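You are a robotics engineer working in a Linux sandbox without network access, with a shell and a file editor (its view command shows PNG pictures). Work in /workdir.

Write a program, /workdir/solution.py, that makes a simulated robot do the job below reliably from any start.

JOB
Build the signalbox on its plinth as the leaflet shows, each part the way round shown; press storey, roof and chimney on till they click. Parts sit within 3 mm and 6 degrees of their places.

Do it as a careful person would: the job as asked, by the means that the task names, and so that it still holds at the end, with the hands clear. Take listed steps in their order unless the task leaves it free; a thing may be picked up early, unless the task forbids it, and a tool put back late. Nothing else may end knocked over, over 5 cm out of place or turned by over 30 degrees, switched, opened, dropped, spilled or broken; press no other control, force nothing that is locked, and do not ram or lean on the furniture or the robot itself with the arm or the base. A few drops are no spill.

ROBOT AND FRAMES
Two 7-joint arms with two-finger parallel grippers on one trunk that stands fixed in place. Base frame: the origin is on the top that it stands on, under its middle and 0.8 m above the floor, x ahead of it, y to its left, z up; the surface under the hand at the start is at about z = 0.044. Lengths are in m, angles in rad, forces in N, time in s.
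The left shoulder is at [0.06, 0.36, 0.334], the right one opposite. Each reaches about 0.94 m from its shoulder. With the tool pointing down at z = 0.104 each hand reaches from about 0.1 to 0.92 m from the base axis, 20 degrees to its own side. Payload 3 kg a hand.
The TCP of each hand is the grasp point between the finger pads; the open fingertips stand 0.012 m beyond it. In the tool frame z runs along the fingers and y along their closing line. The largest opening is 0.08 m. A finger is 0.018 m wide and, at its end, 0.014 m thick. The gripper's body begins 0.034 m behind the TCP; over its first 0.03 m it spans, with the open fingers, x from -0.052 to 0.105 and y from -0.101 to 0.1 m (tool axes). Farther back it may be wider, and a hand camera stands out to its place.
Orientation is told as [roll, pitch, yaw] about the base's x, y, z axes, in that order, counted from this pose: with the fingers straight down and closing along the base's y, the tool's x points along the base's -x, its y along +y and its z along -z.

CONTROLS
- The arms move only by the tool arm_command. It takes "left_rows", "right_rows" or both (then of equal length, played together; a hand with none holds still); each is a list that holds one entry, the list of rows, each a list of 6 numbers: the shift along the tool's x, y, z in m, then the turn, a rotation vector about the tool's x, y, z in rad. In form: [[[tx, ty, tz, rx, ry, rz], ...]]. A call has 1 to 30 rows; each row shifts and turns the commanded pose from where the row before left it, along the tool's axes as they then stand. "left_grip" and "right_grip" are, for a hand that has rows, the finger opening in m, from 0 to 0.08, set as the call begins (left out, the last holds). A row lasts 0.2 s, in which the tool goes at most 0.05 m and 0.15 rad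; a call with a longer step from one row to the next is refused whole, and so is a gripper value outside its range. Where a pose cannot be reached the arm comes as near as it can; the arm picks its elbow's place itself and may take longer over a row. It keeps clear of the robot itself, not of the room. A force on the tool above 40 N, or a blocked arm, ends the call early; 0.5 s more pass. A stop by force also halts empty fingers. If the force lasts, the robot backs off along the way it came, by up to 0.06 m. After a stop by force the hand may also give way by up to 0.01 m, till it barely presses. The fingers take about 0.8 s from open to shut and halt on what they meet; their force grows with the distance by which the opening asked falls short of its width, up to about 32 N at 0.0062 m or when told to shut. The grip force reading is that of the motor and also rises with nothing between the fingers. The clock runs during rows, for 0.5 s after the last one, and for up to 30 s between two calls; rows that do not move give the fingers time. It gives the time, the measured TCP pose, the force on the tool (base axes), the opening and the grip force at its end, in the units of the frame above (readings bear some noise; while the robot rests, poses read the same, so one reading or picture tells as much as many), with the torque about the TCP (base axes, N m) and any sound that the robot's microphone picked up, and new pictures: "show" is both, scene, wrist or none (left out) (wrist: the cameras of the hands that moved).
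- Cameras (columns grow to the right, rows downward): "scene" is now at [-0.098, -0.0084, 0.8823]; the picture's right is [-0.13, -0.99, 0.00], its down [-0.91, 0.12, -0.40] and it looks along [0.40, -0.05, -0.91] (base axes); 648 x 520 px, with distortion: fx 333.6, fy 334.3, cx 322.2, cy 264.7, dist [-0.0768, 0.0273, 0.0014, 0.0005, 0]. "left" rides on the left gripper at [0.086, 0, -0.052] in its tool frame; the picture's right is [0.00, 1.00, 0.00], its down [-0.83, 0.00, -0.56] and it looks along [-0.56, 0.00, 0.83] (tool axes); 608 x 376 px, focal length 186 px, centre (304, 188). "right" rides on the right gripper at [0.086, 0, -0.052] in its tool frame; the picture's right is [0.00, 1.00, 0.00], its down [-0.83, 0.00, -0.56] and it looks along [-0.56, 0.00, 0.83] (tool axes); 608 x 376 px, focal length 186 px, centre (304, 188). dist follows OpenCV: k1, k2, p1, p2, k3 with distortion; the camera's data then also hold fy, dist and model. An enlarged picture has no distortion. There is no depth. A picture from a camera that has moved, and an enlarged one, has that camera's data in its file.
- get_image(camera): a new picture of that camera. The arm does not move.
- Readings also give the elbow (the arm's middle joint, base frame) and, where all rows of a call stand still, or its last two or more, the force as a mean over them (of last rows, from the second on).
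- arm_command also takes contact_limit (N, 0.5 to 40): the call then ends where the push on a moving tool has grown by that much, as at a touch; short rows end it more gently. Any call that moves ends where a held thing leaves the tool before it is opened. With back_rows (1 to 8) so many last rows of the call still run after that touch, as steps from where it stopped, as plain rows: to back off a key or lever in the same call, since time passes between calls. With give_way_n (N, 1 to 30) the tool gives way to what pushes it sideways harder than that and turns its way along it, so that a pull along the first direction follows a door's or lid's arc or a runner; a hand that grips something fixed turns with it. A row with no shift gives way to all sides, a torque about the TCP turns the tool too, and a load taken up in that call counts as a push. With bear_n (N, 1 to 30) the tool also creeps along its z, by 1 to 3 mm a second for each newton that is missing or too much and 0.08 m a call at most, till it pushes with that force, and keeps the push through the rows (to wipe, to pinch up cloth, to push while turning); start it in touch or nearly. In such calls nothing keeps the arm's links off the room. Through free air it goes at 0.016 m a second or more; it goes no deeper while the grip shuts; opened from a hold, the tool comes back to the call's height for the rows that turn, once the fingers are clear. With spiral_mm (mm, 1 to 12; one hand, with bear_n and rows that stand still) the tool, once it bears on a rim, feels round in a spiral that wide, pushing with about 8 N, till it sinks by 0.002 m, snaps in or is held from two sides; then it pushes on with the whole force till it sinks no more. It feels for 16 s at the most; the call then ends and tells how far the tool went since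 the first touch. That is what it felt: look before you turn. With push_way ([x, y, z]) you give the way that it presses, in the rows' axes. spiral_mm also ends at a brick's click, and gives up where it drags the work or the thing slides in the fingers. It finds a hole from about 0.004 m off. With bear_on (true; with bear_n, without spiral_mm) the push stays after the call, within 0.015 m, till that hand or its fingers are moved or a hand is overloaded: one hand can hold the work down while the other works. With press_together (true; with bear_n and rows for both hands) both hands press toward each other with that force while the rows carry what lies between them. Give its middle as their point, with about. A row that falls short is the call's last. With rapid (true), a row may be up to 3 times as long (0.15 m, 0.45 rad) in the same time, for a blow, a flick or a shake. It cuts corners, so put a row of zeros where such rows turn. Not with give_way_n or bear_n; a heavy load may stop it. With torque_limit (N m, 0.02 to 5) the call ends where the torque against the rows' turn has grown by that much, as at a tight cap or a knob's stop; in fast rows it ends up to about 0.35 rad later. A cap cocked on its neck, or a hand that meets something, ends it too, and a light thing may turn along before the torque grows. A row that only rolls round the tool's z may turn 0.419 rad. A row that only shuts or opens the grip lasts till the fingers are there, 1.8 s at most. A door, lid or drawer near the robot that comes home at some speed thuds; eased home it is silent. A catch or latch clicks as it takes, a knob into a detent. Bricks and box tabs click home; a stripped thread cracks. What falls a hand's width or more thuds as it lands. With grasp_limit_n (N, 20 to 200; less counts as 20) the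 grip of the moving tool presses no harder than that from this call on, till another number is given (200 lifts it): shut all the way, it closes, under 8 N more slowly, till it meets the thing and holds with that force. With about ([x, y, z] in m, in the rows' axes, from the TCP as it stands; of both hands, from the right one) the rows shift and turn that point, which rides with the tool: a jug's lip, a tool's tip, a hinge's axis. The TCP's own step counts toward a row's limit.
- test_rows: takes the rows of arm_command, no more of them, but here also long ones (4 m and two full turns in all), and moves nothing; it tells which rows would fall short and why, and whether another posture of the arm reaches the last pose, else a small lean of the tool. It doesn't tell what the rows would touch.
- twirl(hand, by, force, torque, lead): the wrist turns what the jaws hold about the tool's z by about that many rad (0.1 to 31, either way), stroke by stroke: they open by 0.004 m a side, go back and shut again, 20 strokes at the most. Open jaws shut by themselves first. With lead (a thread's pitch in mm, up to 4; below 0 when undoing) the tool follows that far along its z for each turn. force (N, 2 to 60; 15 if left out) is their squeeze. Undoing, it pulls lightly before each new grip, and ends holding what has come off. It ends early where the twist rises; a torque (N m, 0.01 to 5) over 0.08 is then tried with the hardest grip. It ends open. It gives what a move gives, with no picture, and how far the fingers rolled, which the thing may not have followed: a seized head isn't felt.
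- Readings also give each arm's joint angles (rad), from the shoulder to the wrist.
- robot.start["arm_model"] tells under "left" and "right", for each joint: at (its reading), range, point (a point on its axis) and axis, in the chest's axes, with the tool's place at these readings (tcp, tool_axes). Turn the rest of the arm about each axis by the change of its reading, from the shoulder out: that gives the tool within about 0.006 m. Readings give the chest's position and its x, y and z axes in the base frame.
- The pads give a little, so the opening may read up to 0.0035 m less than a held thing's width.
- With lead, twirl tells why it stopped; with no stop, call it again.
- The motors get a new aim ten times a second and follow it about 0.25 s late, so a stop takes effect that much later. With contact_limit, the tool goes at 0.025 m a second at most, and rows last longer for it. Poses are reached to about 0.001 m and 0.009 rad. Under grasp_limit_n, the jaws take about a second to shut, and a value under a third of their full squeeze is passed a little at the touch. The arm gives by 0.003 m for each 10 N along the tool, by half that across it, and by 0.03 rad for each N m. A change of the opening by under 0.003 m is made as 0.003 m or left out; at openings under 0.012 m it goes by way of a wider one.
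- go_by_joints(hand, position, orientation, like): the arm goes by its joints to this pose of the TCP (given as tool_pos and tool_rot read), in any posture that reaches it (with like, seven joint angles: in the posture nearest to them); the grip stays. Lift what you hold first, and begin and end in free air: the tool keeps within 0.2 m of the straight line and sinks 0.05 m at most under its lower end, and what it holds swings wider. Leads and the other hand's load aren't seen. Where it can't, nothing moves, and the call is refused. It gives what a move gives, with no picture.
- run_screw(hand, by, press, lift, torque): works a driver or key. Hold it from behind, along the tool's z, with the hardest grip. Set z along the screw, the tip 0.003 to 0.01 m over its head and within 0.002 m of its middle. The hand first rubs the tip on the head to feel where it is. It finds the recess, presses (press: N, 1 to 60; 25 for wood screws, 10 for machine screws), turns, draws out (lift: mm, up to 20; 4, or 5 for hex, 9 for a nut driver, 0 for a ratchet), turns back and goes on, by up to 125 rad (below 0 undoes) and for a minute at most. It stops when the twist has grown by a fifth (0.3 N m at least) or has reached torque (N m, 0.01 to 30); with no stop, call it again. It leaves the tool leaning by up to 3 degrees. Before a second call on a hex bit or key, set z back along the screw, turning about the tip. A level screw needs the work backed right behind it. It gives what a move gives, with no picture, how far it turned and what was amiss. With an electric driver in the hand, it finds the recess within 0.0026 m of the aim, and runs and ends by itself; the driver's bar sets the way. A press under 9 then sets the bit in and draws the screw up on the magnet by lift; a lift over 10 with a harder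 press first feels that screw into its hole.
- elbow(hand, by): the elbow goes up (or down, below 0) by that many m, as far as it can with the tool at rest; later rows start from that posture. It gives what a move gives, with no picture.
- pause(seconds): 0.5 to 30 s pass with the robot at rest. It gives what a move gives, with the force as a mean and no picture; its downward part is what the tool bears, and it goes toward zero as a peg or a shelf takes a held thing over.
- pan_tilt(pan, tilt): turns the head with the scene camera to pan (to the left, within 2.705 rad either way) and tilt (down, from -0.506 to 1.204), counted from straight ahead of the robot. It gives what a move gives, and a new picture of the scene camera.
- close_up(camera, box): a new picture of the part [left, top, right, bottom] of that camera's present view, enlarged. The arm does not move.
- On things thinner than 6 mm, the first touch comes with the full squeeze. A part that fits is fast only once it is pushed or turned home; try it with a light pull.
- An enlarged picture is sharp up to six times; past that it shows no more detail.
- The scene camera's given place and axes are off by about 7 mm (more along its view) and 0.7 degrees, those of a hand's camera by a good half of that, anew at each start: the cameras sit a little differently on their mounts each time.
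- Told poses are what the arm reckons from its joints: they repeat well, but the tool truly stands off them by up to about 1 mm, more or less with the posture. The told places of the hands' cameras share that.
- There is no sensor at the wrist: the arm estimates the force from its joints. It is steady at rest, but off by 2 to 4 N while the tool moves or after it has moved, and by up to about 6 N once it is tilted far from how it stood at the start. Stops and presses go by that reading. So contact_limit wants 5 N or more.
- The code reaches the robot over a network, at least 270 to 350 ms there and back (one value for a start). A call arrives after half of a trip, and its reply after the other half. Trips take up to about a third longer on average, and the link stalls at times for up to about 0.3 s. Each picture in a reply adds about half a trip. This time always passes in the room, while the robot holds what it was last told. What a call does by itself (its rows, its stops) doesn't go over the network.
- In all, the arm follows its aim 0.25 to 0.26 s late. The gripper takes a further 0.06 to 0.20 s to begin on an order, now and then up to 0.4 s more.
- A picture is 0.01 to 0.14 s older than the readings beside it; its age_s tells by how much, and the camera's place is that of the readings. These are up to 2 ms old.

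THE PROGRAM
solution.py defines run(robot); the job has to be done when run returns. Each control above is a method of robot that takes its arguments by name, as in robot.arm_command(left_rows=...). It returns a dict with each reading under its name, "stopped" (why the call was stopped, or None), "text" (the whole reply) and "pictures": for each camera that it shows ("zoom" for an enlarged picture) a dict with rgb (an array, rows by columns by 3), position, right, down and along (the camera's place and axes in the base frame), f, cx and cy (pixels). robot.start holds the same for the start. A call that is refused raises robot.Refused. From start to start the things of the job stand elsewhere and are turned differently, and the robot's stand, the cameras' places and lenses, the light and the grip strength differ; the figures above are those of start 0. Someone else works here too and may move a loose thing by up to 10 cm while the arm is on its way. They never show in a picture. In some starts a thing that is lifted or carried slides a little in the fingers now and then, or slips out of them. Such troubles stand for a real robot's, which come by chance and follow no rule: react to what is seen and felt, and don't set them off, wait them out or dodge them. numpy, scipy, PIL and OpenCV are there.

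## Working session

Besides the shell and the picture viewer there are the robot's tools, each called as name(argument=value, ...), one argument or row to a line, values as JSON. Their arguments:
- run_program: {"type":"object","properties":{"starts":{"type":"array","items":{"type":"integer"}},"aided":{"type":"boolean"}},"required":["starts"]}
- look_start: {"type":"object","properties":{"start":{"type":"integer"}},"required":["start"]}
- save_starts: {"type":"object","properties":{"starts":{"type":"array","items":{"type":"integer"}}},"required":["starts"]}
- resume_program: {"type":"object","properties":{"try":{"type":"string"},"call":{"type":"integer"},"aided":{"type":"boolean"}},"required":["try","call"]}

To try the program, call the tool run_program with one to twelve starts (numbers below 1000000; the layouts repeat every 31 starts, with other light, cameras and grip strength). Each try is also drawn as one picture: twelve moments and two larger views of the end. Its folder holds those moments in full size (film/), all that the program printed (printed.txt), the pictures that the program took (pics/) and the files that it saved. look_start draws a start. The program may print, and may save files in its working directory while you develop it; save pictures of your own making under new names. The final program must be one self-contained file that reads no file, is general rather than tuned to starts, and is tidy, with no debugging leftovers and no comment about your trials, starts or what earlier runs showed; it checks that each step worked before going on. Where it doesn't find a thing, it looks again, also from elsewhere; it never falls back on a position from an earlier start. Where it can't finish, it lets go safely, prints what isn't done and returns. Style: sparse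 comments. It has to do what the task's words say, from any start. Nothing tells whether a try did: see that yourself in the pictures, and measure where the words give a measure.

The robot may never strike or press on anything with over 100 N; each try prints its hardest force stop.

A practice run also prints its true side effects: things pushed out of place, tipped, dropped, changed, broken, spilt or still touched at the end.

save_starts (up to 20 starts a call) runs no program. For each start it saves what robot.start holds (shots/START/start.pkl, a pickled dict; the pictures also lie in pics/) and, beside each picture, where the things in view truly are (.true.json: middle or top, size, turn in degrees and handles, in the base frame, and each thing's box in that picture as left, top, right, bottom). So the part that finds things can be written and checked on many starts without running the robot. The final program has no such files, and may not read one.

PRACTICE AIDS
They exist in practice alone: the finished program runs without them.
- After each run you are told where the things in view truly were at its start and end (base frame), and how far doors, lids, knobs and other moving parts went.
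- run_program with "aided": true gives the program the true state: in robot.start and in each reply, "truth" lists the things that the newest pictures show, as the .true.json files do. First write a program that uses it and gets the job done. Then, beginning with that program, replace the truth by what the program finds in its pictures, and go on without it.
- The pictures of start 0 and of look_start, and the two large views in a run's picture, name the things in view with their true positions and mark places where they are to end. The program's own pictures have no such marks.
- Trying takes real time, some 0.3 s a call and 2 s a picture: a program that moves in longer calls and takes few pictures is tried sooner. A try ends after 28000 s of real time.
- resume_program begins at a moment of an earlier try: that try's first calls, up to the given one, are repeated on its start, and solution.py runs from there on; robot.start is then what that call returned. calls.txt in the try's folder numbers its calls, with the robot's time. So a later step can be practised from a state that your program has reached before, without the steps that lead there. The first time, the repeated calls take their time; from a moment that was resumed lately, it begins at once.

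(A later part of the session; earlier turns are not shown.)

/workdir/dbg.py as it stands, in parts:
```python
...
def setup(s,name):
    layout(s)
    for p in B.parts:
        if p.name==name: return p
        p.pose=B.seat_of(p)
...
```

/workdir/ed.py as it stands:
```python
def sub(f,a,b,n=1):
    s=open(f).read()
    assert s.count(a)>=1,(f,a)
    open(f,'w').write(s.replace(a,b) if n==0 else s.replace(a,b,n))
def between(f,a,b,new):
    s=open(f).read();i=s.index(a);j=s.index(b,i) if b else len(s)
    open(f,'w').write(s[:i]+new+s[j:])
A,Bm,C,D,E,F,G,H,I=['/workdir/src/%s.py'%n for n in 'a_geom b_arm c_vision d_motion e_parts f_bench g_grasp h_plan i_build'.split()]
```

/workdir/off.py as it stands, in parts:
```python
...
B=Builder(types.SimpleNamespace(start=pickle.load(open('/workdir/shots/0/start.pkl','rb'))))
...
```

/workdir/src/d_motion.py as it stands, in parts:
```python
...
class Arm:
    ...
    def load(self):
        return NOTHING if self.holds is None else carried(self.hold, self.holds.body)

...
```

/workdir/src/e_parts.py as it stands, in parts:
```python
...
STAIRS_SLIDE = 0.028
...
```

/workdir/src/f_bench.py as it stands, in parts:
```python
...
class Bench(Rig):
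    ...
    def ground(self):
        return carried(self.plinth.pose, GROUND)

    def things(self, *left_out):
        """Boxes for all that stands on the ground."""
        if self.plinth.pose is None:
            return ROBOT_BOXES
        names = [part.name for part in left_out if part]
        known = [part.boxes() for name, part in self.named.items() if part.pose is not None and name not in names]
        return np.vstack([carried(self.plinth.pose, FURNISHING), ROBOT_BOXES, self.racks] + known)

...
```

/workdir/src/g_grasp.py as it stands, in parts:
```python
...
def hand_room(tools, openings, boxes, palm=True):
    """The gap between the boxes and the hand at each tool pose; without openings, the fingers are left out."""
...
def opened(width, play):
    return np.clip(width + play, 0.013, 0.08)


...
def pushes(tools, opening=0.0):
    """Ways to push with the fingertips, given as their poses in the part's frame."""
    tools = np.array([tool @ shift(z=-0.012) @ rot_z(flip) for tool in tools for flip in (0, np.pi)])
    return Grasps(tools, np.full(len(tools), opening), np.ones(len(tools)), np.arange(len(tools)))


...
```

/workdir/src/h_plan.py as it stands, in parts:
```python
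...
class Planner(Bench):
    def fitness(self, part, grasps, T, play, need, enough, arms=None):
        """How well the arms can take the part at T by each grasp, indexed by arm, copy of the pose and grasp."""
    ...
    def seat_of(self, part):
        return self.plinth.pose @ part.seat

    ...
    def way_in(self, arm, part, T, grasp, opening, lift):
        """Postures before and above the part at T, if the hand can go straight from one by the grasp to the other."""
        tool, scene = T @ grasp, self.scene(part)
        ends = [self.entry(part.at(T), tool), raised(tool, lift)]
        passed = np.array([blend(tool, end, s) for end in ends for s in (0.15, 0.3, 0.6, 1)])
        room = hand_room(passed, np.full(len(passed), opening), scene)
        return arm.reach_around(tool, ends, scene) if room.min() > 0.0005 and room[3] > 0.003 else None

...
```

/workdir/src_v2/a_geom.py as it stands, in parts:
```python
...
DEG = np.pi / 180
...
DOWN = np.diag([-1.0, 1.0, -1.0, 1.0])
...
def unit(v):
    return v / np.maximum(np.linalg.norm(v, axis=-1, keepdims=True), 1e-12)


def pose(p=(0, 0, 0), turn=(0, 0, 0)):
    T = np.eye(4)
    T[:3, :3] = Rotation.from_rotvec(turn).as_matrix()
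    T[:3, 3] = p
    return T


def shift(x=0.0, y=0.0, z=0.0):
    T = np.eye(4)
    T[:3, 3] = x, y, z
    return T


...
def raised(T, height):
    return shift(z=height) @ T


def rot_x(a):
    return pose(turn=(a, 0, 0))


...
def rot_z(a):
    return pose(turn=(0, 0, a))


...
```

```bash
cd /workdir && cat src/c_vision.py
```

```text
# ---------------------------------------------------------------- pictures

CAMERA = shift(0.0864, 0, -0.052) @ rot_y(-34.23 * DEG) @ rot_z(np.pi / 2)
FOCAL, FRAME = 186.2, np.array([608, 376])


def blur(image, sigma):
    return cv2.GaussianBlur(image, (0, 0), sigma)


def ramp(value, middle, span):
    return np.clip((value - middle) / span, -1, 1)


def box_depths(eye, rays, boxes):
    """How far along each ray the nearest box begins."""
    nearest = np.full(len(rays), np.inf, np.float32)
    for c, R, h in zip(*split(np.asarray(boxes))):
        start, rate = ((eye - c) @ R).astype(np.float32), (R.T @ rays.T).astype(np.float32) + np.float32(1e-9)
        middle, spread = -start[:, None] / rate, h[:, None].astype(np.float32) / np.abs(rate)
        enter, leave = (middle - spread).max(0), (middle + spread).min(0)
        nearest = np.where((enter < leave) & (enter > 0.012), np.minimum(nearest, enter), nearest)
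    return nearest


class View:
    """A picture of a hand's camera. Its screen holds the depth of known things that may hide a part."""

    def __init__(self, picture, arm, hands):
        self.arm, self.hands, self.rgb = arm, hands, picture['rgb']
        self.told = np.eye(4)
        self.told[:3, :3] = Rotation.from_matrix(np.c_[picture['right'], picture['down'], picture['along']]).as_matrix()
        self.told[:3, 3] = picture['position']
        self.f, self.middle = picture['f'], np.array([picture['cx'], picture['cy']]) - 0.5
        self.size = np.array(self.rgb.shape[1::-1])
        self.drift = np.eye(4)
        self.screen = np.full(self.size[::-1] // 4 + 1, np.inf, np.float32)
        self.levels = {}

    @property
    def camera(self):
        return self.drift @ self.told @ self.arm.mount_error

    def behind(self, boxes):
        view = copy.copy(self)
        v, u = np.indices(self.screen.shape).reshape(2, -1) * 4 + 1.5
        rays = np.c_[(np.c_[u, v] - self.middle) / self.f, np.ones(len(u))] @ self.camera[:3, :3].T
        depth = box_depths(self.camera[:3, 3], rays, np.vstack([self.hands, boxes]))
        view.screen = cv2.erode(np.minimum(depth, 9).reshape(self.screen.shape), np.ones((3, 3))) + 2 * MM
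        return view

    def project(self, points):
        p = apply(inv(self.camera), points)
        return p[..., :2] / np.maximum(p[..., 2:], 1e-3) * self.f + self.middle, p[..., 2]

    def shows(self, points):
        uv, depth = self.project(points)
        u, v = np.clip(uv, 0, self.size - 1).astype(int).T // 4
        return (uv > 3).all(1) & (uv < self.size - 4).all(1) & (depth > 0.02) & (depth < self.screen[v, u])

    def tone(self, level=0):
        """Colour values in which steps of brightness and of hue count alike."""
        if ('tone', level) not in self.levels:
            root = np.sqrt(self.shrunk(level) / 255 + 0.01)
            grey = root.mean(2, keepdims=True)
            self.levels['tone', level] = blur(grey + 2 * (root - grey), 0.8)
        return self.levels['tone', level]

    def shrunk(self, level):
        return cv2.resize(self.rgb.astype(np.float32), None, fx=0.5 ** level, fy=0.5 ** level, interpolation=cv2.INTER_AREA)

    def evidence(self, level):
        """Eight maps of edges by direction, then one map for each colour, all from -127 to 127."""
        if level not in self.levels:
            maps = self._edge_maps(level) + self._colour_maps(level)
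            self.levels[level] = (127 * np.array(maps)).astype(np.int8)
        return self.levels[level]

    def _gradients(self, level):
        gx, gy = (cv2.Sobel(self.tone(level), cv2.CV_32F, k, 1 - k) / 8 for k in (1, 0))
        return (gx * gx).mean(2), (gx * gy).mean(2), (gy * gy).mean(2)

    def _edge_maps(self, level):
        xx, xy, yy = self._gradients(level)
        across, strength = 0.5 * np.arctan2(2 * xy, xx - yy), np.sqrt(np.hypot(2 * xy, xx - yy))
        dx, dy = ((1e4 * strength * f(across)).astype(np.int16) for f in (np.cos, np.sin))
        weight = (cv2.Canny(dx, dy, 30, 30, L2gradient=True) > 0) * np.clip((strength - 0.003) / 0.012, 0, 1)
        maps = []
        for k in range(8):
            aligned = np.maximum(-np.cos(2 * across - k * np.pi / 4) - 0.55, 0) / 0.45
            near = np.minimum(3.8 * blur((weight * aligned).astype(np.float32), 1.5), 1)
            maps.append(near - blur(near, 6))
        return maps

    def _colour_maps(self, level):
        r, g, b = np.log(blur(self.shrunk(level), 0.7) / self.arm.white + 8).transpose(2, 0, 1)
        red, warm, light = r - g, g - b, (r + g + b) / 3
        off_wood = np.abs(red - 0.45 * warm)
        grain = blur(np.abs(light - blur(light, 2.5)), 2)
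        dark = 0.5 * (blur(light, 12) + np.log(np.median(self.rgb) + 8)) - light
        return [ramp(0.25 * warm - red, 0.13, 0.09), ramp(red - 0.45 * warm, 0.13, 0.12),
                np.minimum(ramp(dark, 0.4, 0.3), ramp(-off_wood, -0.22, 0.1)),
                np.minimum(ramp(-np.hypot(red, warm + 0.05), -0.17, 0.07), ramp(grain, 0.017, 0.012)),
                0.5 * np.minimum(ramp(-np.abs(warm - 0.24), -0.19, 0.06), ramp(-off_wood, -0.13, 0.07)),
                0.5 * np.minimum(ramp(warm, 0.22, 0.12), ramp(-off_wood, -0.18, 0.08)),
                cv2.resize(self.busy(), light.shape[::-1], interpolation=cv2.INTER_AREA)]

    def busy(self):
        """Where edges of more than one direction lie close together, from -1 to 1."""
        if 'busy' not in self.levels:
            xx, xy, yy = (blur(product, 4) for product in self._gradients(0))
            weaker = np.sqrt(np.maximum(xx + yy - np.hypot(2 * xy, xx - yy), 1e-9) / 2)
            self.levels['busy'] = ramp(weaker - np.percentile(weaker, 30), 0.005, 0.004)
        return self.levels['busy']


def white_of(views):
    """The colour of the commonest near-grey surface."""
    pixels = np.vstack([view.shrunk(2).reshape(-1, 3) for view in views])
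    pixels = np.log(pixels[(pixels.min(1) > 50) & (pixels.max(1) < 245)])
    tint = pixels - pixels.mean(1, keepdims=True)
    tint = tint[np.abs(tint).max(1) < 0.2]
    coolness = tint[:, 2] - tint[:, 0]
    return np.exp(np.median(tint[coolness > np.percentile(coolness, 60)], axis=0)).astype(np.float32)


# ---------------------------------------------------------------- matching shapes to pictures

def likeness(shape, poses, views, tolerance, count):
    """How well each pose of the shape agrees with the pictures' edges and colours, from about 0 to 1."""
    edges, spots = shape.points[:min(count, 400)], shape.spots[:count // 2]
    n = len(edges)
    samples = np.c_[np.vstack([edges, spots]), np.ones(n + len(spots))].T.astype(np.float32)
    runs = shape.runs[:n].T.astype(np.float32)
    total, seen = np.zeros((2, len(poses), 2))
    centres = poses[:, :3, :3] @ shape.centre + poses[:, :3, 3]
    for view in views:
        uv, depth = view.project(centres)
        slack = (shape.radius * view.f / np.maximum(depth, 0.05))[:, None]
        near = np.flatnonzero((depth > 0.03) & (uv > -slack / 2).all(1) & (uv < view.size + slack / 2).all(1))
        if not len(near):
            continue
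        level = int(np.clip(np.round(np.log2(tolerance * view.f / np.median(depth[near]) / 2.2)), 0, 3))
        maps, scale = view.evidence(level), 0.5 ** level
        for batch in np.array_split(near, 1 + len(near) * count // 60000):
            M = (inv(view.camera) @ poses[batch])[:, :3].astype(np.float32)
            outlook = ((-(M[:, None, :, 3] @ M[:, :, :3])[:, 0] - shape.centre) @ OUTLOOKS.T).argmax(1)
            x, y, z = (M.transpose(1, 0, 2).reshape(-1, 4) @ samples).reshape(3, len(batch), -1)
            dx, dy, dz = (M[:, :, :3].transpose(1, 0, 2).reshape(-1, 3) @ runs).reshape(3, len(batch), -1)
            x, y = x / z, y / z
            u, v = (np.clip(w * np.float32(view.f) + np.float32(m + 0.5), 0, s - 1)
                    for w, m, s in zip((x, y), view.middle, view.size))
            shown = np.hstack([shape.edge_shows[outlook, :n], shape.spot_shows[outlook, :len(spots)]])
            shown &= (u > 0) & (v > 0) & (u < view.size[0] - 1) & (v < view.size[1] - 1)
            shown &= z < view.screen[v.astype(np.int32) >> 2, u.astype(np.int32) >> 2]
            kind = np.empty(u.shape, np.int32)
            kind[:, :n] = (np.arctan2(dy - y[:, :n] * dz, dx - x[:, :n] * dz) * np.float32(8 / np.pi) + 8.5).astype(np.int32) & 7
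            kind[:, n:] = 8 + shape.spot_colours[:len(spots)]
            value = maps[kind, (v * scale).astype(np.int32), (u * scale).astype(np.int32)] * shown
            total[batch] += np.c_[value[:, :n].sum(1), value[:, n:].sum(1)]
            seen[batch] += np.c_[shown[:, :n].sum(1), shown[:, n:].sum(1)]
    return total / 127 / (seen + (0.4 * n, 0.4 * len(spots) + 0.1)) @ (1.0, 0.4)


def jostle(shape, poses, spread, copies, random):
    """Copies of the poses, shifted and turned about the shape's middle at random; the first stays as it is."""
    steps = random.normal(size=(len(poses), copies, 6)) * spread * random.uniform(0.3, 1.3, (len(poses), copies, 1))
    steps *= random.random(steps.shape) < 0.6
    steps[:, 0] = 0
    out = np.repeat(poses[:, None], copies, axis=1)
    centres = out[..., :3, :3] @ shape.centre + out[..., :3, 3]
    out[..., :3, :3] = Rotation.from_rotvec(steps[..., 3:].reshape(-1, 3)).as_matrix().reshape(-1, copies, 3, 3) @ out[..., :3, :3]
    out[..., :3, 3] = centres + steps[..., :3] - out[..., :3, :3] @ shape.centre
    return out


def distinct(shape, poses, scores, count, apart):
    """Which poses are the best, leaving out any that lies close to a better one."""
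    order = np.argsort(-scores)[:60 * count]
    marks = poses[order, :3] @ np.c_[shape.centre + 0.6 * shape.radius * np.eye(3), np.ones(3)].T
    kept = []
    while len(order) and len(kept) < count:
        kept.append(order[0])
        far = np.linalg.norm(marks - marks[0], axis=1).max(1) > apart
        order, marks = order[far], marks[far]
    return kept


def climb(shape, poses, views, tolerances, random, count=120, copies=40, unlikely=lambda poses: 0):
    """Improve each pose by random steps at ever finer tolerance; the best come first."""
    for tolerance in tolerances:
        spread = tolerance * np.repeat([0.8, 1.5 / shape.radius], 3)
        trials = jostle(shape, poses, spread, copies, random)
        flat = trials.reshape(-1, 4, 4)
        scores = (likeness(shape, flat, views, tolerance, count) - unlikely(flat)).reshape(len(poses), copies)
        poses, scores = trials[np.arange(len(poses)), scores.argmax(1)], scores.max(1)
    order = np.argsort(-scores)
    return poses[order], scores[order]


def edge_offsets(view, points, runs, span):
    """Edges of the picture across each model edge: their offsets in pixels, their weights, and the way across."""
    uv = view.project(points)[0]
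    along = unit(view.project(points + 1e-4 * runs)[0] - uv)
    across = np.c_[-along[:, 1], along[:, 0]]
    steps = np.arange(-span - 2, span + 3.0)
    grid = (uv[:, None, None] + steps[:, None, None] * across[:, None, None]
            + np.linspace(-3, 3, 5)[:, None] * along[:, None, None]).reshape(len(uv), -1, 2).astype(np.float32)
    profile = cv2.remap(view.tone(), grid[..., 0], grid[..., 1], cv2.INTER_LINEAR, borderMode=cv2.BORDER_REPLICATE)
    profile = profile.reshape(len(uv), len(steps), 5, 3).mean(2)
    slope = np.linalg.norm(profile[:, 2:] - profile[:, :-2], axis=2)
    a, b, c = slope[:, :-2], slope[:, 1:-1], slope[:, 2:]
    offsets = steps[2:-2] + np.clip(0.5 * (a - c) / np.minimum(a - 2 * b + c, -1e-9), -0.5, 0.5)
    weights = ((b >= a) & (b > c)) * np.clip((b - 0.012) / 0.04, 0, 1) * b / (slope.max(1, keepdims=True) + 1e-6)
    return offsets, weights, across


def within(millimetres, degrees):
    """The firmness (inverse covariance) of a pose that is known that well."""
    return np.diag(np.r_[np.ones(3) * millimetres * MM, np.ones(3) * degrees * DEG] ** -2.0)


Fit = collections.namedtuple('Fit', 'pose firmness share seen')


def fit(shape, T, views, spans=(1.5, 1.0, 0.6, 0.5), prior=None):
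    """Pull the shape's edges onto the pictures' edges. The prior is a pose and its firmness."""
    home, hold = prior or (T, within(30, 30))
    firmness, share, seen = hold, 0.0, 0
    for span in spans:
        rows = []
        for view in views:
            eye = view.camera[:3, 3]
            points = apply(T, shape.points)
            shown = view.shows(points) & shape.edges_seen(apply(inv(T), eye))
            if shown.sum() < 4:
                continue
            points = points[shown]
            local = apply(inv(view.camera), points)
            pixels = max(2.0, span * MM * view.f / np.median(local[:, 2]))
            offsets, weights, across = edge_offsets(view, points, shape.runs[shown] @ T[:3, :3].T, int(1.5 * pixels))
            pull = np.c_[across, -(across * local[:, :2]).sum(1) / local[:, 2]] * view.f / local[:, 2:] @ view.camera[:3, :3].T
            rows.append((np.c_[pull, np.cross(points - T[:3, 3], pull)], offsets, weights, pixels / 2.5))
        if not rows:
            break
        step, strayed = np.zeros(6), offset(home, T)
        for width in (1.5, 1.2, 1, 1):
            firmness, push, matched = hold.copy(), -hold @ strayed, []
            for J, offsets, weights, sigma in rows:
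                belief = weights * np.exp(-0.5 * ((offsets - (J @ step)[:, None]) / (width * sigma)) ** 2)
                matched.append(belief.sum(1) / (belief.sum(1) + 0.25))
                aim = (belief * offsets).sum(1) / (belief.sum(1) + 1e-9)
                weighted = J.T * matched[-1] / (2 * sigma) ** 2
                firmness, push = firmness + weighted @ J, push + weighted @ aim
            step = np.linalg.solve(firmness, push)
        T, matched = nudge(T, step), np.concatenate(matched)
        share, seen = (matched > 0.45).mean(), len(matched)
    return Fit(T, firmness, share, seen)


def resting(shape, turn):
    """The shape turned so, with its middle over the origin and its lowest point on it."""
    middle = apply(turn, shape.centre)
    return shift(-middle[0], -middle[1], -apply(turn, shape.corners)[:, 2].min()) @ turn


def is_steady(shape, turn):
    """Whether the shape stands safely on a level top when it is turned so."""
    corners = apply(resting(shape, turn), shape.corners)
    foot = corners[corners[:, 2] < 0.0012, :2]
    return len(foot) > 2 and np.ptp(foot, axis=0).min() > 0.25 * corners[:, 2].max() and (foot.min(0) < 0.002).all() and (foot.max(0) > -0.002).all()


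def sweep(part, rests, places, views, scene, random, count=6):
    """The likeliest poses of a part that rests at one of the places in the scene, with their scores."""
    def unlikely(poses):
        clear = separation(carried(poses, part.body), scene, 0.015)
        return 15 * np.maximum(np.abs(clear) - 0.003, 0) if len(scene) else 0

    shape = part.shape
    middles = places[:, :3, 3] + (0, 0, 0.015)
    total, seen = np.zeros((2, len(places)))
    for view in views:
        uv, depth = view.project(middles)
        shown = view.shows(middles)
        if shown.any():
            sigma = 0.2 * shape.radius * view.f / np.median(depth[shown])
            u, v = (uv[shown] / 2).astype(int).T
            hue, busy = (blur(np.maximum(view.evidence(1)[8 + k], 0) / np.float32(127), sigma)[v, u] for k in (part.colour, BUSY))
            total[shown] += np.sqrt((hue + 0.02) * busy)
            seen[shown] += 1
    stances = np.array([rot_z(yaw) @ resting(shape, rest) for rest in rests
                        for yaw in np.arange(0, 2 * np.pi / (part.turns if rest[2, 2] == 1 else 1), 0.009 / shape.radius)])
    places = places[np.argsort(-total / (seen + 0.5))[:min(1000, 300000 // len(stances))]]
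    poses = (places[:, None] @ stances).reshape(-1, 4, 4)
    coarse = min(0.005, 0.12 * shape.radius)
    poses = poses[np.argsort(-likeness(shape, poses, views, coarse, 40))[:4000]]
    scores = likeness(shape, poses, views, coarse, 160) - unlikely(poses)
    for kept, tolerances, samples in ((50, [coarse] * 6, 100), (2 * count, [coarse] * 4 + [coarse / 2] * 6, 200)):
        poses = poses[distinct(shape, poses, scores, kept, 0.3 * shape.radius)]
        poses, scores = climb(shape, poses, views, tolerances, random, samples, 30, unlikely)
    best = distinct(shape, poses, scores, count, 0.3 * shape.radius)
    return poses[best], scores[best]


class Sighting:
    """A part's pose as each of several pictures shows it alone."""

    def __init__(self, part, T, views, tolerances, random):
        self.pose, self.home, self.hold, self.rows = T, T, within(100, 100), []
        wobble = inv(within(0.4, 0.08))
        if part.turns > 4:
            wobble[3:, 3:] += np.outer(T[:3, 2], T[:3, 2])
        shares, scores = [], []
        for view in views:
            found = fit(part.shape, climb(part.shape, np.array([T] * 3), [view], tolerances, random, 200, 30)[0][0], [view])
            seen = min(part.copies(found.pose), key=lambda copy: gap(copy, T)[1])
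            self.rows.append((view, inv(view.camera) @ seen, inv(inv(found.firmness) + wobble) * found.share ** 2))
            shares.append(found.share)
            scores.append(likeness(part.shape, seen[None], [view], 0.8 * MM, 400)[0])
        self.shares, self.scores = np.array(shares), np.array(scores)
        self.trust = np.ones(len(views))

    def merit(self):
        return (self.scores + 0.5 * self.shares).mean()


def reconcile(sightings, arms):
    """Find how the cameras sit on their mounts, and the sighted poses, so that all pictures agree."""
    slots = np.eye(6 * (len(arms) + len(sightings))).reshape(len(arms) + len(sightings), 6, -1)
    for leeway in (3000, 300, 60, 20, 20, 20):
        rows = [(J, -offset(np.eye(4), arm.mount_error), within(5, 0.5)) for arm, J in zip(arms, slots)]
        for sighting, J in zip(sightings, slots[len(arms):]):
            rows.append((J, offset(sighting.pose, sighting.home), sighting.hold))
            for k, (view, local, W) in enumerate(sighting.rows):
                R, error = view.camera[:3, :3], offset(sighting.pose, view.camera @ local)
                mount = np.block([[R, R @ np.cross(local[:3, 3], np.eye(3))], [np.zeros((3, 3)), R]])
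                sighting.trust[k] = 1 / (1 + error @ W @ error / leeway)
                rows.append((J - mount @ slots[arms.index(view.arm)], error, sighting.trust[k] * W))
        steps = np.linalg.solve(sum(J.T @ W @ J for J, _, W in rows), sum(J.T @ W @ e for J, e, W in rows)).reshape(-1, 6)
        for arm, step in zip(arms, steps):
            arm.mount_error = arm.mount_error @ pose(step[:3], step[3:])
        for sighting, step in zip(sightings, steps[len(arms):]):
            sighting.pose = nudge(sighting.pose, step)
```

```bash
cd /workdir && cat dbg.py off.py t4.py rawq.py | head -150; grep -n "TROUBLE" runs/020_start*/notes.txt | cut -c1-150
```

```text
from off import *
def setup(s,name):
    layout(s)
    for p in B.parts:
        if p.name==name: return p
        p.pose=B.seat_of(p)
def table(p,G,T,play,n=6):
    rows=[]
    for c,Tc in enumerate(p.copies(T)[:4]):
        tools=Tc@G.tool;ok=tools[:,2,2]<0.1;room=np.full(len(ok),-1.)
        room[ok]=hand_room(tools[ok],opened(G.width[ok],play),B.scene(p));v=np.minimum(room/.003,1)*G.merit+np.minimum(room,0)*100
        lead={G.family[k]:k for k in np.argsort(v)};ks=sorted(lead.values(),key=lambda k:-v[k])[:n]
        ms=[a.reach(tools[ks],B.scene(p),True)[1] for a in B.arms]
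        for i,k in enumerate(ks): rows.append((v[k],'  c%d tcp %s z %s x %s w %.0f merit %.2f room %.1f L %.2f R %.2f'%(c,np.round(G.tool[k][:3,3]*1e3),np.round(tools[k][:3,2],2),np.round(tools[k][:3,0],1),G.width[k]*1e3,G.merit[k],room[k]*1e3,ms[0][i],ms[1][i])))
    for r in sorted(rows)[::-1][:n]: print(r[1])
def topview(s,name,out):
    p=setup(s,name);im=np.full((560,1000,3),255,np.uint8)
    for boxes,col in ((B.ground()[1:],(200,200,200)),(B.things(p),(0,0,0)),(ROBOT_BOXES,(255,0,0)),(p.boxes(),(0,0,255))):
        for c,R,h in zip(*split(boxes)):
            P=c+np.array(list(itertools.product((-1,1),repeat=3)))*h@R.T
            cv2.polylines(im,[cv2.convexHull(np.c_[500-P[:,1]*1e3,560-P[:,0]*1e3].astype(np.int32))],True,col)
    cv2.putText(im,'%d %s'%(s,name),(5,20),0,0.7,(0,0,255));return cv2.resize(im,None,fx=.7,fy=.7,interpolation=cv2.INTER_AREA)
from dev import *
import time,types
exec(open('/workdir/src/d_motion.py').read());exec(open('/workdir/src/f_bench.py').read());exec(open('/workdir/src/g_grasp.py').read());exec(open('/workdir/src/h_plan.py').read());exec(open('/workdir/src/i_build.py').read())
class FakeArm:
    def __init__(s,**k): s.__dict__.update(k)
def mkviews(L,final=True):
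    arms={n:FakeArm(name=n,mount_error=np.eye(4),white=np.ones(3,np.float32)) for n in('left','right')}
    vs=[]
    for i,l in enumerate(L):
        a=arms[l['cam']];a.mount_error=l['mount'];a.white=l['white']
        v=View(l['pic'],a,l['hands']);v.tag=l['tag'];v.id=i;v.l=l;vs.append(v)
    return arms,vs
def show(v,items,scale=1.5,crop=True,gain=1.3):
    o=types.SimpleNamespace(rgb=v.rgb,T=v.camera,proj=lambda P:v.project(P)[0])
    im=draw(o,items,scale,crop,gain).copy()
    if im.size: cv2.putText(im,'%d %s'%(v.id,v.arm.name[0]),(3,14),0,0.5,(0,255,255))
    return im
rng=np.random.default_rng(0)
import glob
RUNS=[os.path.basename(r) for r in sorted(glob.glob('/workdir/runs/012_*'))]
B=Builder(types.SimpleNamespace(start=pickle.load(open('/workdir/shots/0/start.pkl','rb'))))
for a in B.arms: a.q=PARKED;a.tool=a.kin.forward(PARKED)[0]
PT=B.named
NAMES={'plinth': 'stone plinth', 'floor': 'plank floor', 'heater': 'black model heater', 'storey': 'glazed storey', 'roof': 'slate roof', 'chimney': 'brick chimney', 'stairs': 'green staircase'}
def desc(T): return '%s %s'%(np.round(T[:3,3]*1e3,1),np.round(Rotation.from_matrix(T[:3,:3]).as_euler('xyz',True),2))
def tr(L,n): return L[-1]['truth'].get(NAMES.get(n,n))
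def prep(run):
    L=load(run);arms,vs=mkviews(L);cal=pickle.load(open('/workdir/cal.pkl','rb'))
    B.plinth.pose=L[-1]['poses']['plinth'][0]
    if run in cal:
        for n,a in arms.items(): a.mount_error=cal[run][0][n]
        B.plinth.pose=cal[run][1]
    for p in B.parts: p.pose=None
    return L,vs
def err(p,T,t):
    d=np.linalg.norm(apply(T,p.shape.centre)-t['centre'])*1e3
    per=360/p.turns;y=(heading(T)/DEG-t['yaw']+per/2)%per-per/2
    return d,y,np.arccos(np.clip(T[2,2],-1,1))/DEG-t['tilt']
def truepose(p,L,views):
    t=tr(L,p.name);c=t['centre'];G=[]
    if t['tilt']>60:
        for r in TOPPLED[:4]:
            for y in np.arange(24)*np.pi/12: G.append(shift(*c)@rot_z(y)@r@shift(*-p.shape.centre))
    else:
        a=t['tilt']*DEG
        for y in np.arange(12)*np.pi/6: G.append(shift(*c)@pose(turn=(a*np.cos(y),a*np.sin(y),0))@rot_z(t['yaw']*DEG)@shift(*-p.shape.centre))
    G=np.array(G);P,s=climb(p.shape,G,views,[.003]*3,rng,150,20)
    P,s=climb(p.shape,P[:5],views,[.003]*3+[.0015]*5,rng,300)
    return fit(p.shape,P[0],views).pose
def layout(s):
    t=truth(s);w=t['long blind wall']['centre'];K=shift(w[0]-.0678,w[1]-.1797,.024)@rot_z(-np.pi/2);B.plinth.pose=K
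    for p in B.parts:
        d=t.get(NAMES.get(p.name,p.name));p.fitted=False
        if d is None: p.pose=shift(.16,.12,0);continue
        y,a=d['yaw']*DEG,d['tilt']*DEG
        if p.name=='chimney': R=rot_z(y)@rot_y(-a)
        elif d['tilt']>60: R=rot_z(y)@(rot_x(a) if p.name=='lever frame' else rot_y(a))
        else:
            k=apply(inv(K),d['centre']);R=(rot_y(-a) if k[1]+.222<k[0]+.251 else rot_x(-a))@rot_z(y)
        p.pose=shift(*d['centre'])@R@shift(*-p.shape.centre)
    B.racks=np.array([solid(np.multiply((-1,1),w.body[0,12]/MM),(side*2.5,side*8),(0,15),w.pose) for w in B.parts[:4] for side in (1,-1)])
from off import *
notes=[];B.note=lambda *w: notes.append(w)
def timed(arm,goal,scene):
    try: P=arm.route(arm.way_out(arm.q,scene),arm.way_out(goal,scene),scene);L=arm.mileage(P);o=('(%.1fm)'%L if arm.holds and L>0.8 else '')+('F' if abs(goal[4])>1.9 else '')
    except NoWay: o='**NOWAY'
    arm.q=goal;arm.tool=arm.kin.forward(goal)[0]
    return o
def home(a): a.holds=None;a.q=PARKED;a.tool=a.kin.forward(PARKED)[0]
def trial(p):
    o=p.name[:5];t0=time.process_time()
    for rep in range(4):
        try:
            arm,p.pose,q,ap,op,g,w=B.choose_grasp(p);o+=' %s%.2g%s'%(arm.name[0].upper(),notes[-1][2],'k%d'%notes[-1][4] if notes[-1][4] else '');arm.width=op
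            o+=timed(arm,q,B.scene())
            arm.q=arm.kin.follow(raised(p.pose@ap,B.overhead(p,p.pose))[None],[q],10)[0][0];arm.width=w;arm.holds,arm.hold=p,inv(g)
            t=B.destination(arm,p,g,w)
            if t.kind=='meeting':
                o+='>m'+timed(arm,t.posture,B.scene(p));p.pose=t.pose;k=t.taker;k.arm.width=k.opening;o+='+'+timed(k.arm,k.posture,B.scene())+'@%.2f'%apply(t.pose,p.shape.centre)[2]
                home(arm);arm=k.arm;arm.q=arm.kin.follow((t.pose@k.grasp)[None],[k.posture],10)[0][0];arm.holds,arm.hold,arm.width=p,inv(k.grasp),k.width
                t=B.destination(arm,p,k.grasp,k.width)
            if not t.kind: o+='**NOSET';break
            o+='>'+t.kind[:2]+timed(arm,t.posture,B.scene(p))
        except Trouble as e: o+=' **NOGRASP';break
        finally:
            for a in B.arms: home(a)
        p.pose=t.pose
        if t.kind=='seat': break
    return o+' [%.0fs]'%(time.process_time()-t0)
if __name__=='__main__':
  for s in eval(sys.argv[1]):
    layout(s);out=[]
    for p in B.parts:
        if len(sys.argv)<3 or any(k in p.name for k in sys.argv[2:]): out.append(trial(p))
        p.pose=B.seat_of(p)
    print(s,'|'.join(out),flush=True)
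import sys,re
f,a,b=sys.argv[1],int(sys.argv[2]),int(sys.argv[3])
blocks=open('runs/%s/raw.txt'%f).read().split('## ')[1:]
for B in blocks:
    n=int(B.split()[0])
    if a<=n<=b:
        L=B.strip().split('\n'); head=L[0]
        side='right' if 'right' in head else 'left'
        keep=[l.strip().replace(side+'_','') for l in L[1:] if re.match(r'\s*(time_s|%s_(tool_pos|contact_force|width|gripper_force))'%side,l) or not re.match(r'\s*(left_|right_|chest|head|time_s)',l)]
        print(re.sub(r'(\.\d{3})\d+',r'\1',head),'|',' '.join(keep))
runs/020_start36/notes.txt:137:[306 673s p77] TROUBLE the right arm did not get through
runs/020_start36/notes.txt:241:[517 1209s p125] TROUBLE no hand can push on the stairs
runs/020_start36/notes.txt:257:[546 1278s p132] TROUBLE no hand can push on the stairs
runs/020_start36/notes.txt:273:[572 1340s p139] TROUBLE no hand can push on the stairs
runs/020_start36/notes.txt:289:[598 1402s p146] TROUBLE no hand can push on the stairs
runs/020_start36/notes.txt:305:[625 1505s p153] TROUBLE no hand can push on the stairs
runs/020_start36/notes.txt:321:[651 1566s p160] TROUBLE no hand can push on the stairs
runs/020_start36/notes.txt:337:[679 1634s p167] TROUBLE no hand can push on the stairs
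runs/020_start36/notes.txt:353:[710 1700s p174] TROUBLE no hand can push on the stairs
runs/020_start36/notes.txt:369:[736 1760s p181] TROUBLE no hand can push on the stairs
runs/020_start36/notes.txt:385:[762 1822s p188] TROUBLE no hand can push on the stairs
runs/020_start36/notes.txt:401:[789 1885s p195] TROUBLE no hand can push on the stairs
runs/020_start36/notes.txt:417:[815 1947s p202] TROUBLE no hand can push on the stairs
runs/020_start36/notes.txt:433:[841 2008s p209] TROUBLE no hand can push on the stairs
runs/020_start38/notes.txt:82:[181 398s p53] TROUBLE the door wall has slid in the fingers
runs/020_start38/notes.txt:105:[223 497s p64] TROUBLE the right arm did not get through
runs/020_start38/notes.txt:109:[240 540s p66] TROUBLE the right arm did not get through
runs/020_start38/notes.txt:113:[255 577s p68] TROUBLE the left arm did not get through
runs/020_start38/notes.txt:117:[271 616s p70] TROUBLE the right arm did not get through
runs/020_start38/notes.txt:122:[288 659s p72] TROUBLE the right arm did not get through
runs/020_start38/notes.txt:126:[304 700s p74] TROUBLE the left arm did not get through
runs/020_start38/notes.txt:131:[316 729s p76] TROUBLE the left arm did not get through
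runs/020_start39/notes.txt:116:[248 525s p68] TROUBLE the left arm did not get through
runs/020_start39/notes.txt:230:[490 1114s p124] TROUBLE stopped (left hand): the arm was blocked; the commanded pose is now the measured one
runs/020_start39/notes.txt:302:[551 1276s p136] TROUBLE no hand can push on the stairs
runs/020_start39/notes.txt:341:[581 1347s p143] TROUBLE no hand can push on the stairs
runs/020_start39/notes.txt:381:[612 1426s p150] TROUBLE no hand can push on the stairs
runs/020_start39/notes.txt:440:[664 1583s p162] TROUBLE no hand can push on the stairs
runs/020_start39/notes.txt:483:[698 1659s p169] TROUBLE no hand can push on the stairs
runs/020_start39/notes.txt:527:[733 1741s p176] TROUBLE no hand can push on the stairs
runs/020_start39/notes.txt:569:[766 1819s p183] TROUBLE no hand can push on the stairs
runs/020_start39/notes.txt:613:[800 1896s p190] TROUBLE no hand can push on the stairs
runs/020_start39/notes.txt:657:[835 1974s p197] TROUBLE no hand can push on the stairs
runs/020_start39/notes.txt:701:[870 2051s p204] TROUBLE no hand can push on the stairs
runs/020_start41/notes.txt:96:[214 471s p60] TROUBLE the fingers met something on the way to the floor
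runs/020_start41/notes.txt:102:[229 510s p63] TROUBLE the fingers met something on the way to the floor
runs/020_start41/notes.txt:108:[249 554s p66] TROUBLE the fingers met something on the way to the floor
runs/020_start41/notes.txt:113:[264 590s p69] TROUBLE the fingers met something on the way to the floor
runs/020_start41/notes.txt:119:[276 621s p72] TROUBLE the fingers met something on the way to the floor
runs/020_start41/notes.txt:123:[288 651s p74] TROUBLE the left hand met something
runs/020_start41/notes.txt:128:[305 692s p77] TROUBLE the fingers met something on the way to the floor
runs/020_start41/notes.txt:133:[325 740s p80] TROUBLE the fingers met something on the way to the floor
runs/020_start41/notes.txt:138:[341 780s p83] TROUBLE the fingers met something on the way to the floor
runs/020_start41/notes.txt:143:[355 812s p86] TROUBLE the fingers met something on the way to the floor
runs/020_start41/notes.txt:148:[373 855s p89] TROUBLE the fingers met something on the way to the floor
runs/020_start41/notes.txt:154:[388 895s p92] TROUBLE the fingers met something on the way to the floor
runs/020_start41/notes.txt:159:[407 944s p95] TROUBLE the fingers met something on the way to the floor
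runs/020_start41/notes.txt:163:[420 983s p97] TROUBLE the left arm did not get through
runs/020_start45/notes.txt:81:[181 388s p51] TROUBLE stopped (left hand): the arm was blocked; the commanded pose is now the measured one
runs/020_start45/notes.txt:157:[243 514s p64] TROUBLE the fingers met something on the way to the floor
runs/020_start45/notes.txt:230:[301 633s p76] TROUBLE the fingers met something on the way to the heater
runs/020_start45/notes.txt:301:[358 763s p88] TROUBLE the fingers met something on the way to the lever frame
runs/020_start45/notes.txt:553:[558 1272s p136] TROUBLE no hand can push on the stairs
runs/020_start45/notes.txt:588:[584 1332s p143] TROUBLE no hand can push on the stairs
runs/020_start45/notes.txt:623:[610 1392s p150] TROUBLE no hand can push on the stairs
runs/020_start45/notes.txt:658:[636 1454s p157] TROUBLE no hand can push on the stairs
runs/020_start45/notes.txt:693:[662 1551s p164] TROUBLE no hand can push on the stairs
runs/020_start45/notes.txt:728:[688 1609s p171] TROUBLE no hand can push on the stairs
runs/020_start45/notes.txt:763:[714 1669s p178] TROUBLE no hand can push on the stairs
runs/020_start45/notes.txt:798:[740 1727s p185] TROUBLE no hand can push on the stairs
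runs/020_start45/notes.txt:833:[766 1786s p192] TROUBLE no hand can push on the stairs
runs/020_start45/notes.txt:868:[792 1845s p199] TROUBLE no hand can push on the stairs
runs/020_start45/notes.txt:903:[818 1904s p206] TROUBLE no hand can push on the stairs
runs/020_start45/notes.txt:938:[844 1964s p213] TROUBLE no hand can push on the stairs
runs/020_start45/notes.txt:973:[870 2023s p220] TROUBLE no hand can push on the stairs
runs/020_start46/notes.txt:203:[426 1028s p111] TROUBLE the fingers met something on the way to the chimney
runs/020_start46/notes.txt:238:[501 1241s p127] TROUBLE no hand can push on the stairs
runs/020_start46/notes.txt:254:[532 1316s p134] TROUBLE no hand can push on the stairs
runs/020_start46/notes.txt:270:[559 1381s p141] TROUBLE no hand can push on the stairs
runs/020_start46/notes.txt:286:[589 1446s p148] TROUBLE no hand can push on the stairs
runs/020_start51/notes.txt:215:[436 969s p118] TROUBLE the fingers met something on the way to the stairs
runs/020_start51/notes.txt:220:[455 1018s p121] TROUBLE the fingers met something on the way to the stairs
runs/020_start51/notes.txt:225:[472 1059s p124] TROUBLE the fingers met something on the way to the stairs
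runs/020_start51/notes.txt:230:[486 1093s p127] TROUBLE the fingers met something on the way to the stairs
runs/020_start51/notes.txt:254:[536 1201s p138] TROUBLE no hand can push on the stairs
runs/020_start51/notes.txt:276:[571 1274s p148] TROUBLE no hand can push on the stairs
runs/020_start51/notes.txt:296:[609 1353s p157] TROUBLE no hand can push on the stairs
runs/020_start51/notes.txt:312:[644 1429s p164] TROUBLE no hand can push on the stairs
runs/020_start51/notes.txt:328:[679 1503s p171] TROUBLE no hand can push on the stairs
runs/020_start51/notes.txt:344:[714 1580s p178] TROUBLE no hand can push on the stairs
runs/020_start51/notes.txt:360:[749 1664s p185] TROUBLE no hand can push on the stairs
runs/020_start51/notes.txt:376:[784 1747s p192] TROUBLE no hand can push on the stairs
runs/020_start51/notes.txt:392:[819 1832s p199] TROUBLE no hand can push on the stairs
runs/020_start61/notes.txt:242:[492 1134s p127] TROUBLE no hand can push on the stairs
runs/020_start61/notes.txt:258:[518 1197s p134] TROUBLE no hand can push on the stairs
runs/020_start61/notes.txt:274:[544 1257s p141] TROUBLE no hand can push on the stairs
runs/020_start61/notes.txt:290:[571 1322s p148] TROUBLE no hand can push on the stairs
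runs/020_start61/notes.txt:306:[601 1389s p155] TROUBLE no hand can push on the stairs
runs/020_start61/notes.txt:322:[627 1451s p162] TROUBLE no hand can push on the stairs
runs/020_start61/notes.txt:338:[653 1549s p169] TROUBLE no hand can push on the stairs
runs/020_start61/notes.txt:354:[679 1607s p176] TROUBLE no hand can push on the stairs
runs/020_start61/notes.txt:370:[707 1674s p183] TROUBLE no hand can push on the stairs
runs/020_start61/notes.txt:386:[737 1740s p190] TROUBLE no hand can push on the stairs
runs/020_start61/notes.txt:402:[763 1800s p197] TROUBLE no hand can push on the stairs
runs/020_start61/notes.txt:418:[789 1862s p204] TROUBLE no hand can push on the stairs
runs/020_start61/notes.txt:434:[815 1923s p211] TROUBLE no hand can push on the stairs
```

```bash
cd /workdir && sed -n 222,260p runs/020_start36/notes.txt | cut -c1-220; ls runs/020_start36 runs/020_start36/film; cat > v1.py <<'E'
from dbg import *
p=setup(5,'stairs');p.pose=B.plinth.pose@p.set_down
ways = pushes([shift(0.005, -0.0283 + 0.00519 * k, 0.0136 + 0.0072 * k) @ rot_z(yaw * DEG) @ rot_x((54 + lean) * DEG)
                       @ shift(z=0.009 * np.sin(lean * DEG)) @ DOWN @ rot_z(roll * DEG)
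                       for k in (1, 2) for yaw in (-8, 0) for lean in (6, 12) for roll in (75, 90, 105)])
T=raised(B.seat_of(p),0.003)
tools=T@ways.tool
print(np.round(hand_room(tools,opened(ways.width,0),B.things(p))*1e3,1))
print(np.round(hand_room(tools,opened(ways.width,0),B.ground())*1e3,1))
print(np.round(B.fitness(p,ways,T,0,0.0005,0.006),2))
print(np.round(tools[0],3))
E
python3 v1.py
```

```text
[474 1116s p117] before grasp 0.93 571 [-0.61  0.32  0.63 -0.05  0.18  0.17]
[476 1121s p117] gripped 22.0 22.0 [-0.6 -1.7 -0.9]
[478 1124s p117] deliver stage 0.11 [  40. -160.  -10.] [  0.    0.  -90.2]
[481 1129s p118] gauge 0.97 529 [-0.05 -0.27  0.25 -0.08 -0.12 -0.1 ] [0.84 0.79 0.79 0.79]
[489 1145s p120] examine stairs 0.79 [0.92 0.92] [0.27 0.4 ]
[489 1145s p120] found stairs [268.3  38.9  13.9] [  0.2   0.  179.8] off truth [-0.7 -1.  -0.1] [0.83 0.82]
[489 1145s p120] grasp right 0.27 way 0 merit 0.9 onward 0.58 seat [  0.  -21.1  29.3] [  0.  60. -90.]
[497 1168s p121] before grasp 0.93 556 [ 0.3   0.93  0.66  0.12 -0.04  0.01]
[499 1174s p121] gripped 21.8 22.0 [ 0.6  2.2 -0.3]
[501 1177s p121] deliver seat 0.27 [ 73.6 -32.7   3.8] [-6.7  0.   0. ]
[508 1193s p122] steady right 0.91 106 [ 0.37  0.17  0.12 -0.    0.01 -0.11]
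[509 1193s p123] steady left 0.86 471 [ 0.46 -1.91  0.79 -0.28 -0.02 -0.16]
[509 1193s p123] gauge 0.98 611 [-0.6   0.41 -0.02 -0.47 -0.24  0.22] [0.93 0.88 0.88 0.88]
[510 1197s p123] lower None
[511 1197s p124] steady right 0.94 131 [ 0.37  0.11  0.34 -0.04  0.01 -0.17]
[512 1197s p125] steady left 0.84 444 [ 0.44 -2.01  0.7  -0.28 -0.   -0.18]
[512 1197s p125] gauge 0.99 612 [ 0.53  0.34  0.01 -0.16  0.03 -0.03] [0.91 0.86 0.86 0.86]
[514 1203s p125]   at [ 0.25 -0.09  0.52 -0.12 -0.23 -0.06] [0.5 1.1 5. ]
[515 1206s p125]   at [ 0.45  0.31  0.42 -0.15 -0.35 -0.22] [1.1 0.8 8.2]
[517 1209s p125] TROUBLE no hand can push on the stairs
[525 1232s p127] examine stairs 0.8 [0.95 0.94] [0.33 0.32]
[525 1232s p127] found stairs [397.8   6.2  28.2] [ -7.   -0.1 -90. ] off truth [ 0.8 -0.8 -0.1] [0.87 0.69]
[525 1232s p127] grasp left 0.2 way 0 merit 0.69 onward 0.58 seat [  0.  -25.   31.6] [  0.  60. -90.]
[528 1243s p128] before grasp 1.0 554 [-0.95  0.6   0.06 -0.11  0.15  0.12]
[530 1248s p128] gripped 21.4 22.0 [-4.6 -0.3 -1.2]
[532 1251s p128] deliver seat 0.58 [ 73.6 -32.7   3.8] [-6.7  0.   0. ]
[537 1262s p129] steady left 0.86 120 [ 0.1   1.06  0.07 -0.06  0.02 -0.14]
[538 1262s p130] steady right 0.84 392 [ 0.53  0.03  0.   -0.02  0.05 -0.1 ]
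[538 1262s p130] gauge 0.98 597 [ 0.13  0.11  0.41  0.16 -0.09 -0.01] [0.95 0.9  0.9  0.81]
[539 1266s p130] lower None
[540 1266s p131] steady left 0.86 126 [ 0.19  0.98  0.09 -0.01 -0.01 -0.13]
[541 1266s p132] steady right 0.85 367 [ 0.54 -0.08 -0.06 -0.    0.06 -0.11]
[541 1266s p132] gauge 0.99 593 [ 0.04 -0.2  -0.29  0.06 -0.13 -0.03] [0.92 0.87 0.78 0.87]
[543 1272s p132]   at [ 0.3   0.29  0.45  0.04  0.03 -0.05] [-3.4 -0.1  2.2]
[544 1274s p132]   at [ 0.5   0.09  0.15 -0.06 -0.43  0.11] [-2.8 -0.1  7.5]
[546 1278s p132] TROUBLE no hand can push on the stairs
[551 1292s p134] examine stairs 0.75 [1.   0.93] [0.22 0.32]
[551 1292s p134] found stairs [398.7   6.1  28. ] [ -6.5  -0.1 -89.8] off truth [ 0.3  0.2 -0.2] [0.87 0.71]
[551 1292s p134] grasp left 0.18 way 0 merit 0.56 onward 0.58 seat [  0.  -26.3  32.3] [  0.  60. -90.]
runs/020_start36:
calls.txt
film
film.png
log.pkl
moves.pkl
notes.txt
pics
printed.txt
raw.txt
solution.py

runs/020_start36/film:
00_0s.png
01_53s.png
02_104s.png
03_198s.png
04_310s.png
05_490s.png
06_679s.png
07_884s.png
08_1102s.png
09_1369s.png
10_1687s.png
11_2008s.png
[-2.7 -2.7 -1.1 -1.1 -2.7 -2.7 -2.7 -2.7 -1.1 -1.1 -2.7 -2.7 -2.  -2.  -0.4 -0.4 -2.  -2.  -2.  -2.  -0.4 -0.4 -2.  -2.  -3.4 -3.4 -1.8 -1.8 -3.4 -3.4 -3.4
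 -3.4 -1.8 -1.8 -3.4 -3.4 -2.  -2.  -0.4 -0.4 -2.  -2.  -2.  -2.  -0.4 -0.4 -2.  -2. ]
[ 11.9 -22.4  12.  -22.3  11.9 -22.4  -0.5 -34.9   7.3 -34.8  -0.5 -34.9  11.9 -22.4  12.  -22.3  11.9 -22.4  -0.5 -34.9   7.3 -34.8  -0.5 -34.9  12.  -15.2
  12.  -15.1  12.  -15.2   6.7 -27.7  12.  -27.6   6.7 -27.7  12.  -15.2  12.  -15.1  12.  -15.2   6.7 -27.7  12.  -27.6   6.7 -27.7]
[[[0. 0. 0. 0. 0. 0. 0. 0. 0. 0. 0. 0. 0. 0. 0. 0. 0. 0. 0. 0. 0. 0. 0. 0. 0. 0. 0. 0. 0. 0. 0. 0. 0. 0. 0. 0. 0. 0. 0. 0. 0. 0. 0. 0. 0. 0. 0. 0.]]

 [[0. 0. 0. 0. 0. 0. 0. 0. 0. 0. 0. 0. 0. 0. 0. 0. 0. 0. 0. 0. 0. 0. 0. 0. 0. 0. 0. 0. 0. 0. 0. 0. 0. 0. 0. 0. 0. 0. 0. 0. 0. 0. 0. 0. 0. 0. 0. 0.]]]
[[ 0.514 -0.006  0.858  0.39 ]
 [ 0.189 -0.975 -0.121  0.003]
 [ 0.837  0.224 -0.5    0.054]
 [ 0.     0.     0.     1.   ]]
```

```bash
cd /workdir && cat > e1.py <<'E'
from ed import *
sub(G,"    return np.clip(width + play, 0.013, 0.08)","    return np.clip(width + play, 0.013, 0.08) * (width > 0)")
E
python3 e1.py; cat >> v1.py <<'E'
value=B.fitness(p,ways,T,0,0.0005,0.006)
travel=-STAIRS_SLIDE * B.plinth.pose[:3, 1]
for side, turn, k in zip(*np.unravel_index(np.argsort(-value, axis=None)[:8], value.shape)):
    short = shift(*(0.004 * unit(travel) + travel))
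    print(side,k,value[side,turn,k],B.way_in(B.arms[side], p, short @ T, ways.tool[k], ways.width[k], 0))
E
python3 v1.py; python3 - <<'E'
import pickle,numpy as np
L=pickle.load(open('/workdir/runs/020_start36/log.pkl','rb'))
import cv2
ims=[cv2.cvtColor(L[i]['pic']['rgb'],cv2.COLOR_RGB2BGR) for i in (125,126,130,131)]
cv2.imwrite('/workdir/v/a.png',np.vstack([np.hstack(ims[:2]),np.hstack(ims[2:])]))
E
```

```text
[-0.2  3.6  4.9  5.4  3.6  3.6  3.6  3.6  5.4  5.4  3.6  3.6  2.   4.3  5.9  6.2  4.3  4.3  4.3  4.3  6.1  6.1  3.5  3.5  2.8  2.8  0.9  0.9 -1.6 -1.6  2.8
  2.8  3.7  3.7  2.3  2.3  4.3  4.3  4.   4.   3.3  3.3  4.3  4.3  5.3  5.3  2.7  2.7]
[ 11.9 -22.4  12.  -22.3  11.9 -22.4  -0.5 -34.9   7.3 -34.8  -0.5 -34.9  11.9 -22.4  12.  -22.3  11.9 -22.4  -0.5 -34.9   7.3 -34.8  -0.5 -34.9  12.  -15.2
  12.  -15.1  12.  -15.2   6.7 -27.7  12.  -27.6   6.7 -27.7  12.  -15.2  12.  -15.1  12.  -15.2   6.7 -27.7  12.  -27.6   6.7 -27.7]
[[[0.   0.   0.42 0.   0.32 0.   0.   0.   0.41 0.   0.   0.   0.21 0.   0.52 0.   0.41 0.   0.   0.   0.48 0.   0.   0.   0.26 0.   0.08 0.   0.   0.   0.24
   0.   0.3  0.   0.2  0.   0.41 0.   0.38 0.   0.32 0.   0.37 0.   0.44 0.   0.25 0.  ]]

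 [[0.   0.   0.45 0.   0.35 0.   0.   0.   0.44 0.   0.   0.   0.21 0.   0.52 0.   0.41 0.   0.   0.   0.48 0.   0.   0.   0.29 0.   0.08 0.   0.   0.   0.26
   0.   0.32 0.   0.22 0.   0.41 0.   0.38 0.   0.32 0.   0.37 0.   0.44 0.   0.25 0.  ]]]
[[ 0.514 -0.006  0.858  0.39 ]
 [ 0.189 -0.975 -0.121  0.003]
 [ 0.837  0.224 -0.5    0.054]
 [ 0.     0.     0.     1.   ]]
0 14 0.5154513422239926 [array([ 0.607,  0.438,  0.551,  2.542, -1.907,  1.17 , -0.322]), array([ 0.591,  0.488,  0.513,  2.503, -1.969,  1.165, -0.32 ])]
1 14 0.5154513422239926 [array([ 0.641,  0.436,  0.522,  2.533, -1.897,  1.159, -0.322]), array([ 0.625,  0.486,  0.484,  2.493, -1.959,  1.153, -0.32 ])]
0 20 0.4769575349168647 [array([ 1.206,  0.428,  0.026,  2.521, -1.824,  1.105, -0.207]), array([ 1.178,  0.471, -0.003,  2.482, -1.88 ,  1.086, -0.196])]
1 20 0.4769575349168647 [array([ 1.259,  0.432, -0.022,  2.511, -1.811,  1.087, -0.209]), array([ 1.23 ,  0.476, -0.05 ,  2.472, -1.866,  1.065, -0.196])]
1 2 0.45118998381685615 [array([ 0.771,  0.45 ,  0.429,  2.465, -1.717,  1.172, -0.328]), array([ 0.751,  0.493,  0.394,  2.434, -1.777,  1.159, -0.32 ])]
1 8 0.43951544571128837 [array([ 0.996,  0.479,  0.257,  2.446, -1.691,  1.23 , -0.265]), array([ 0.971,  0.513,  0.225,  2.419, -1.748,  1.211, -0.258])]
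1 44 0.4360563042802718 [array([ 1.398,  0.417, -0.171,  2.514, -1.794,  1.026, -0.213]), array([ 1.367,  0.465, -0.195,  2.473, -1.848,  1.001, -0.196])]
0 44 0.4360563042802718 [array([ 1.342,  0.41 , -0.12 ,  2.524, -1.808,  1.046, -0.212]), array([ 1.312,  0.456, -0.145,  2.483, -1.862,  1.023, -0.196])]
```

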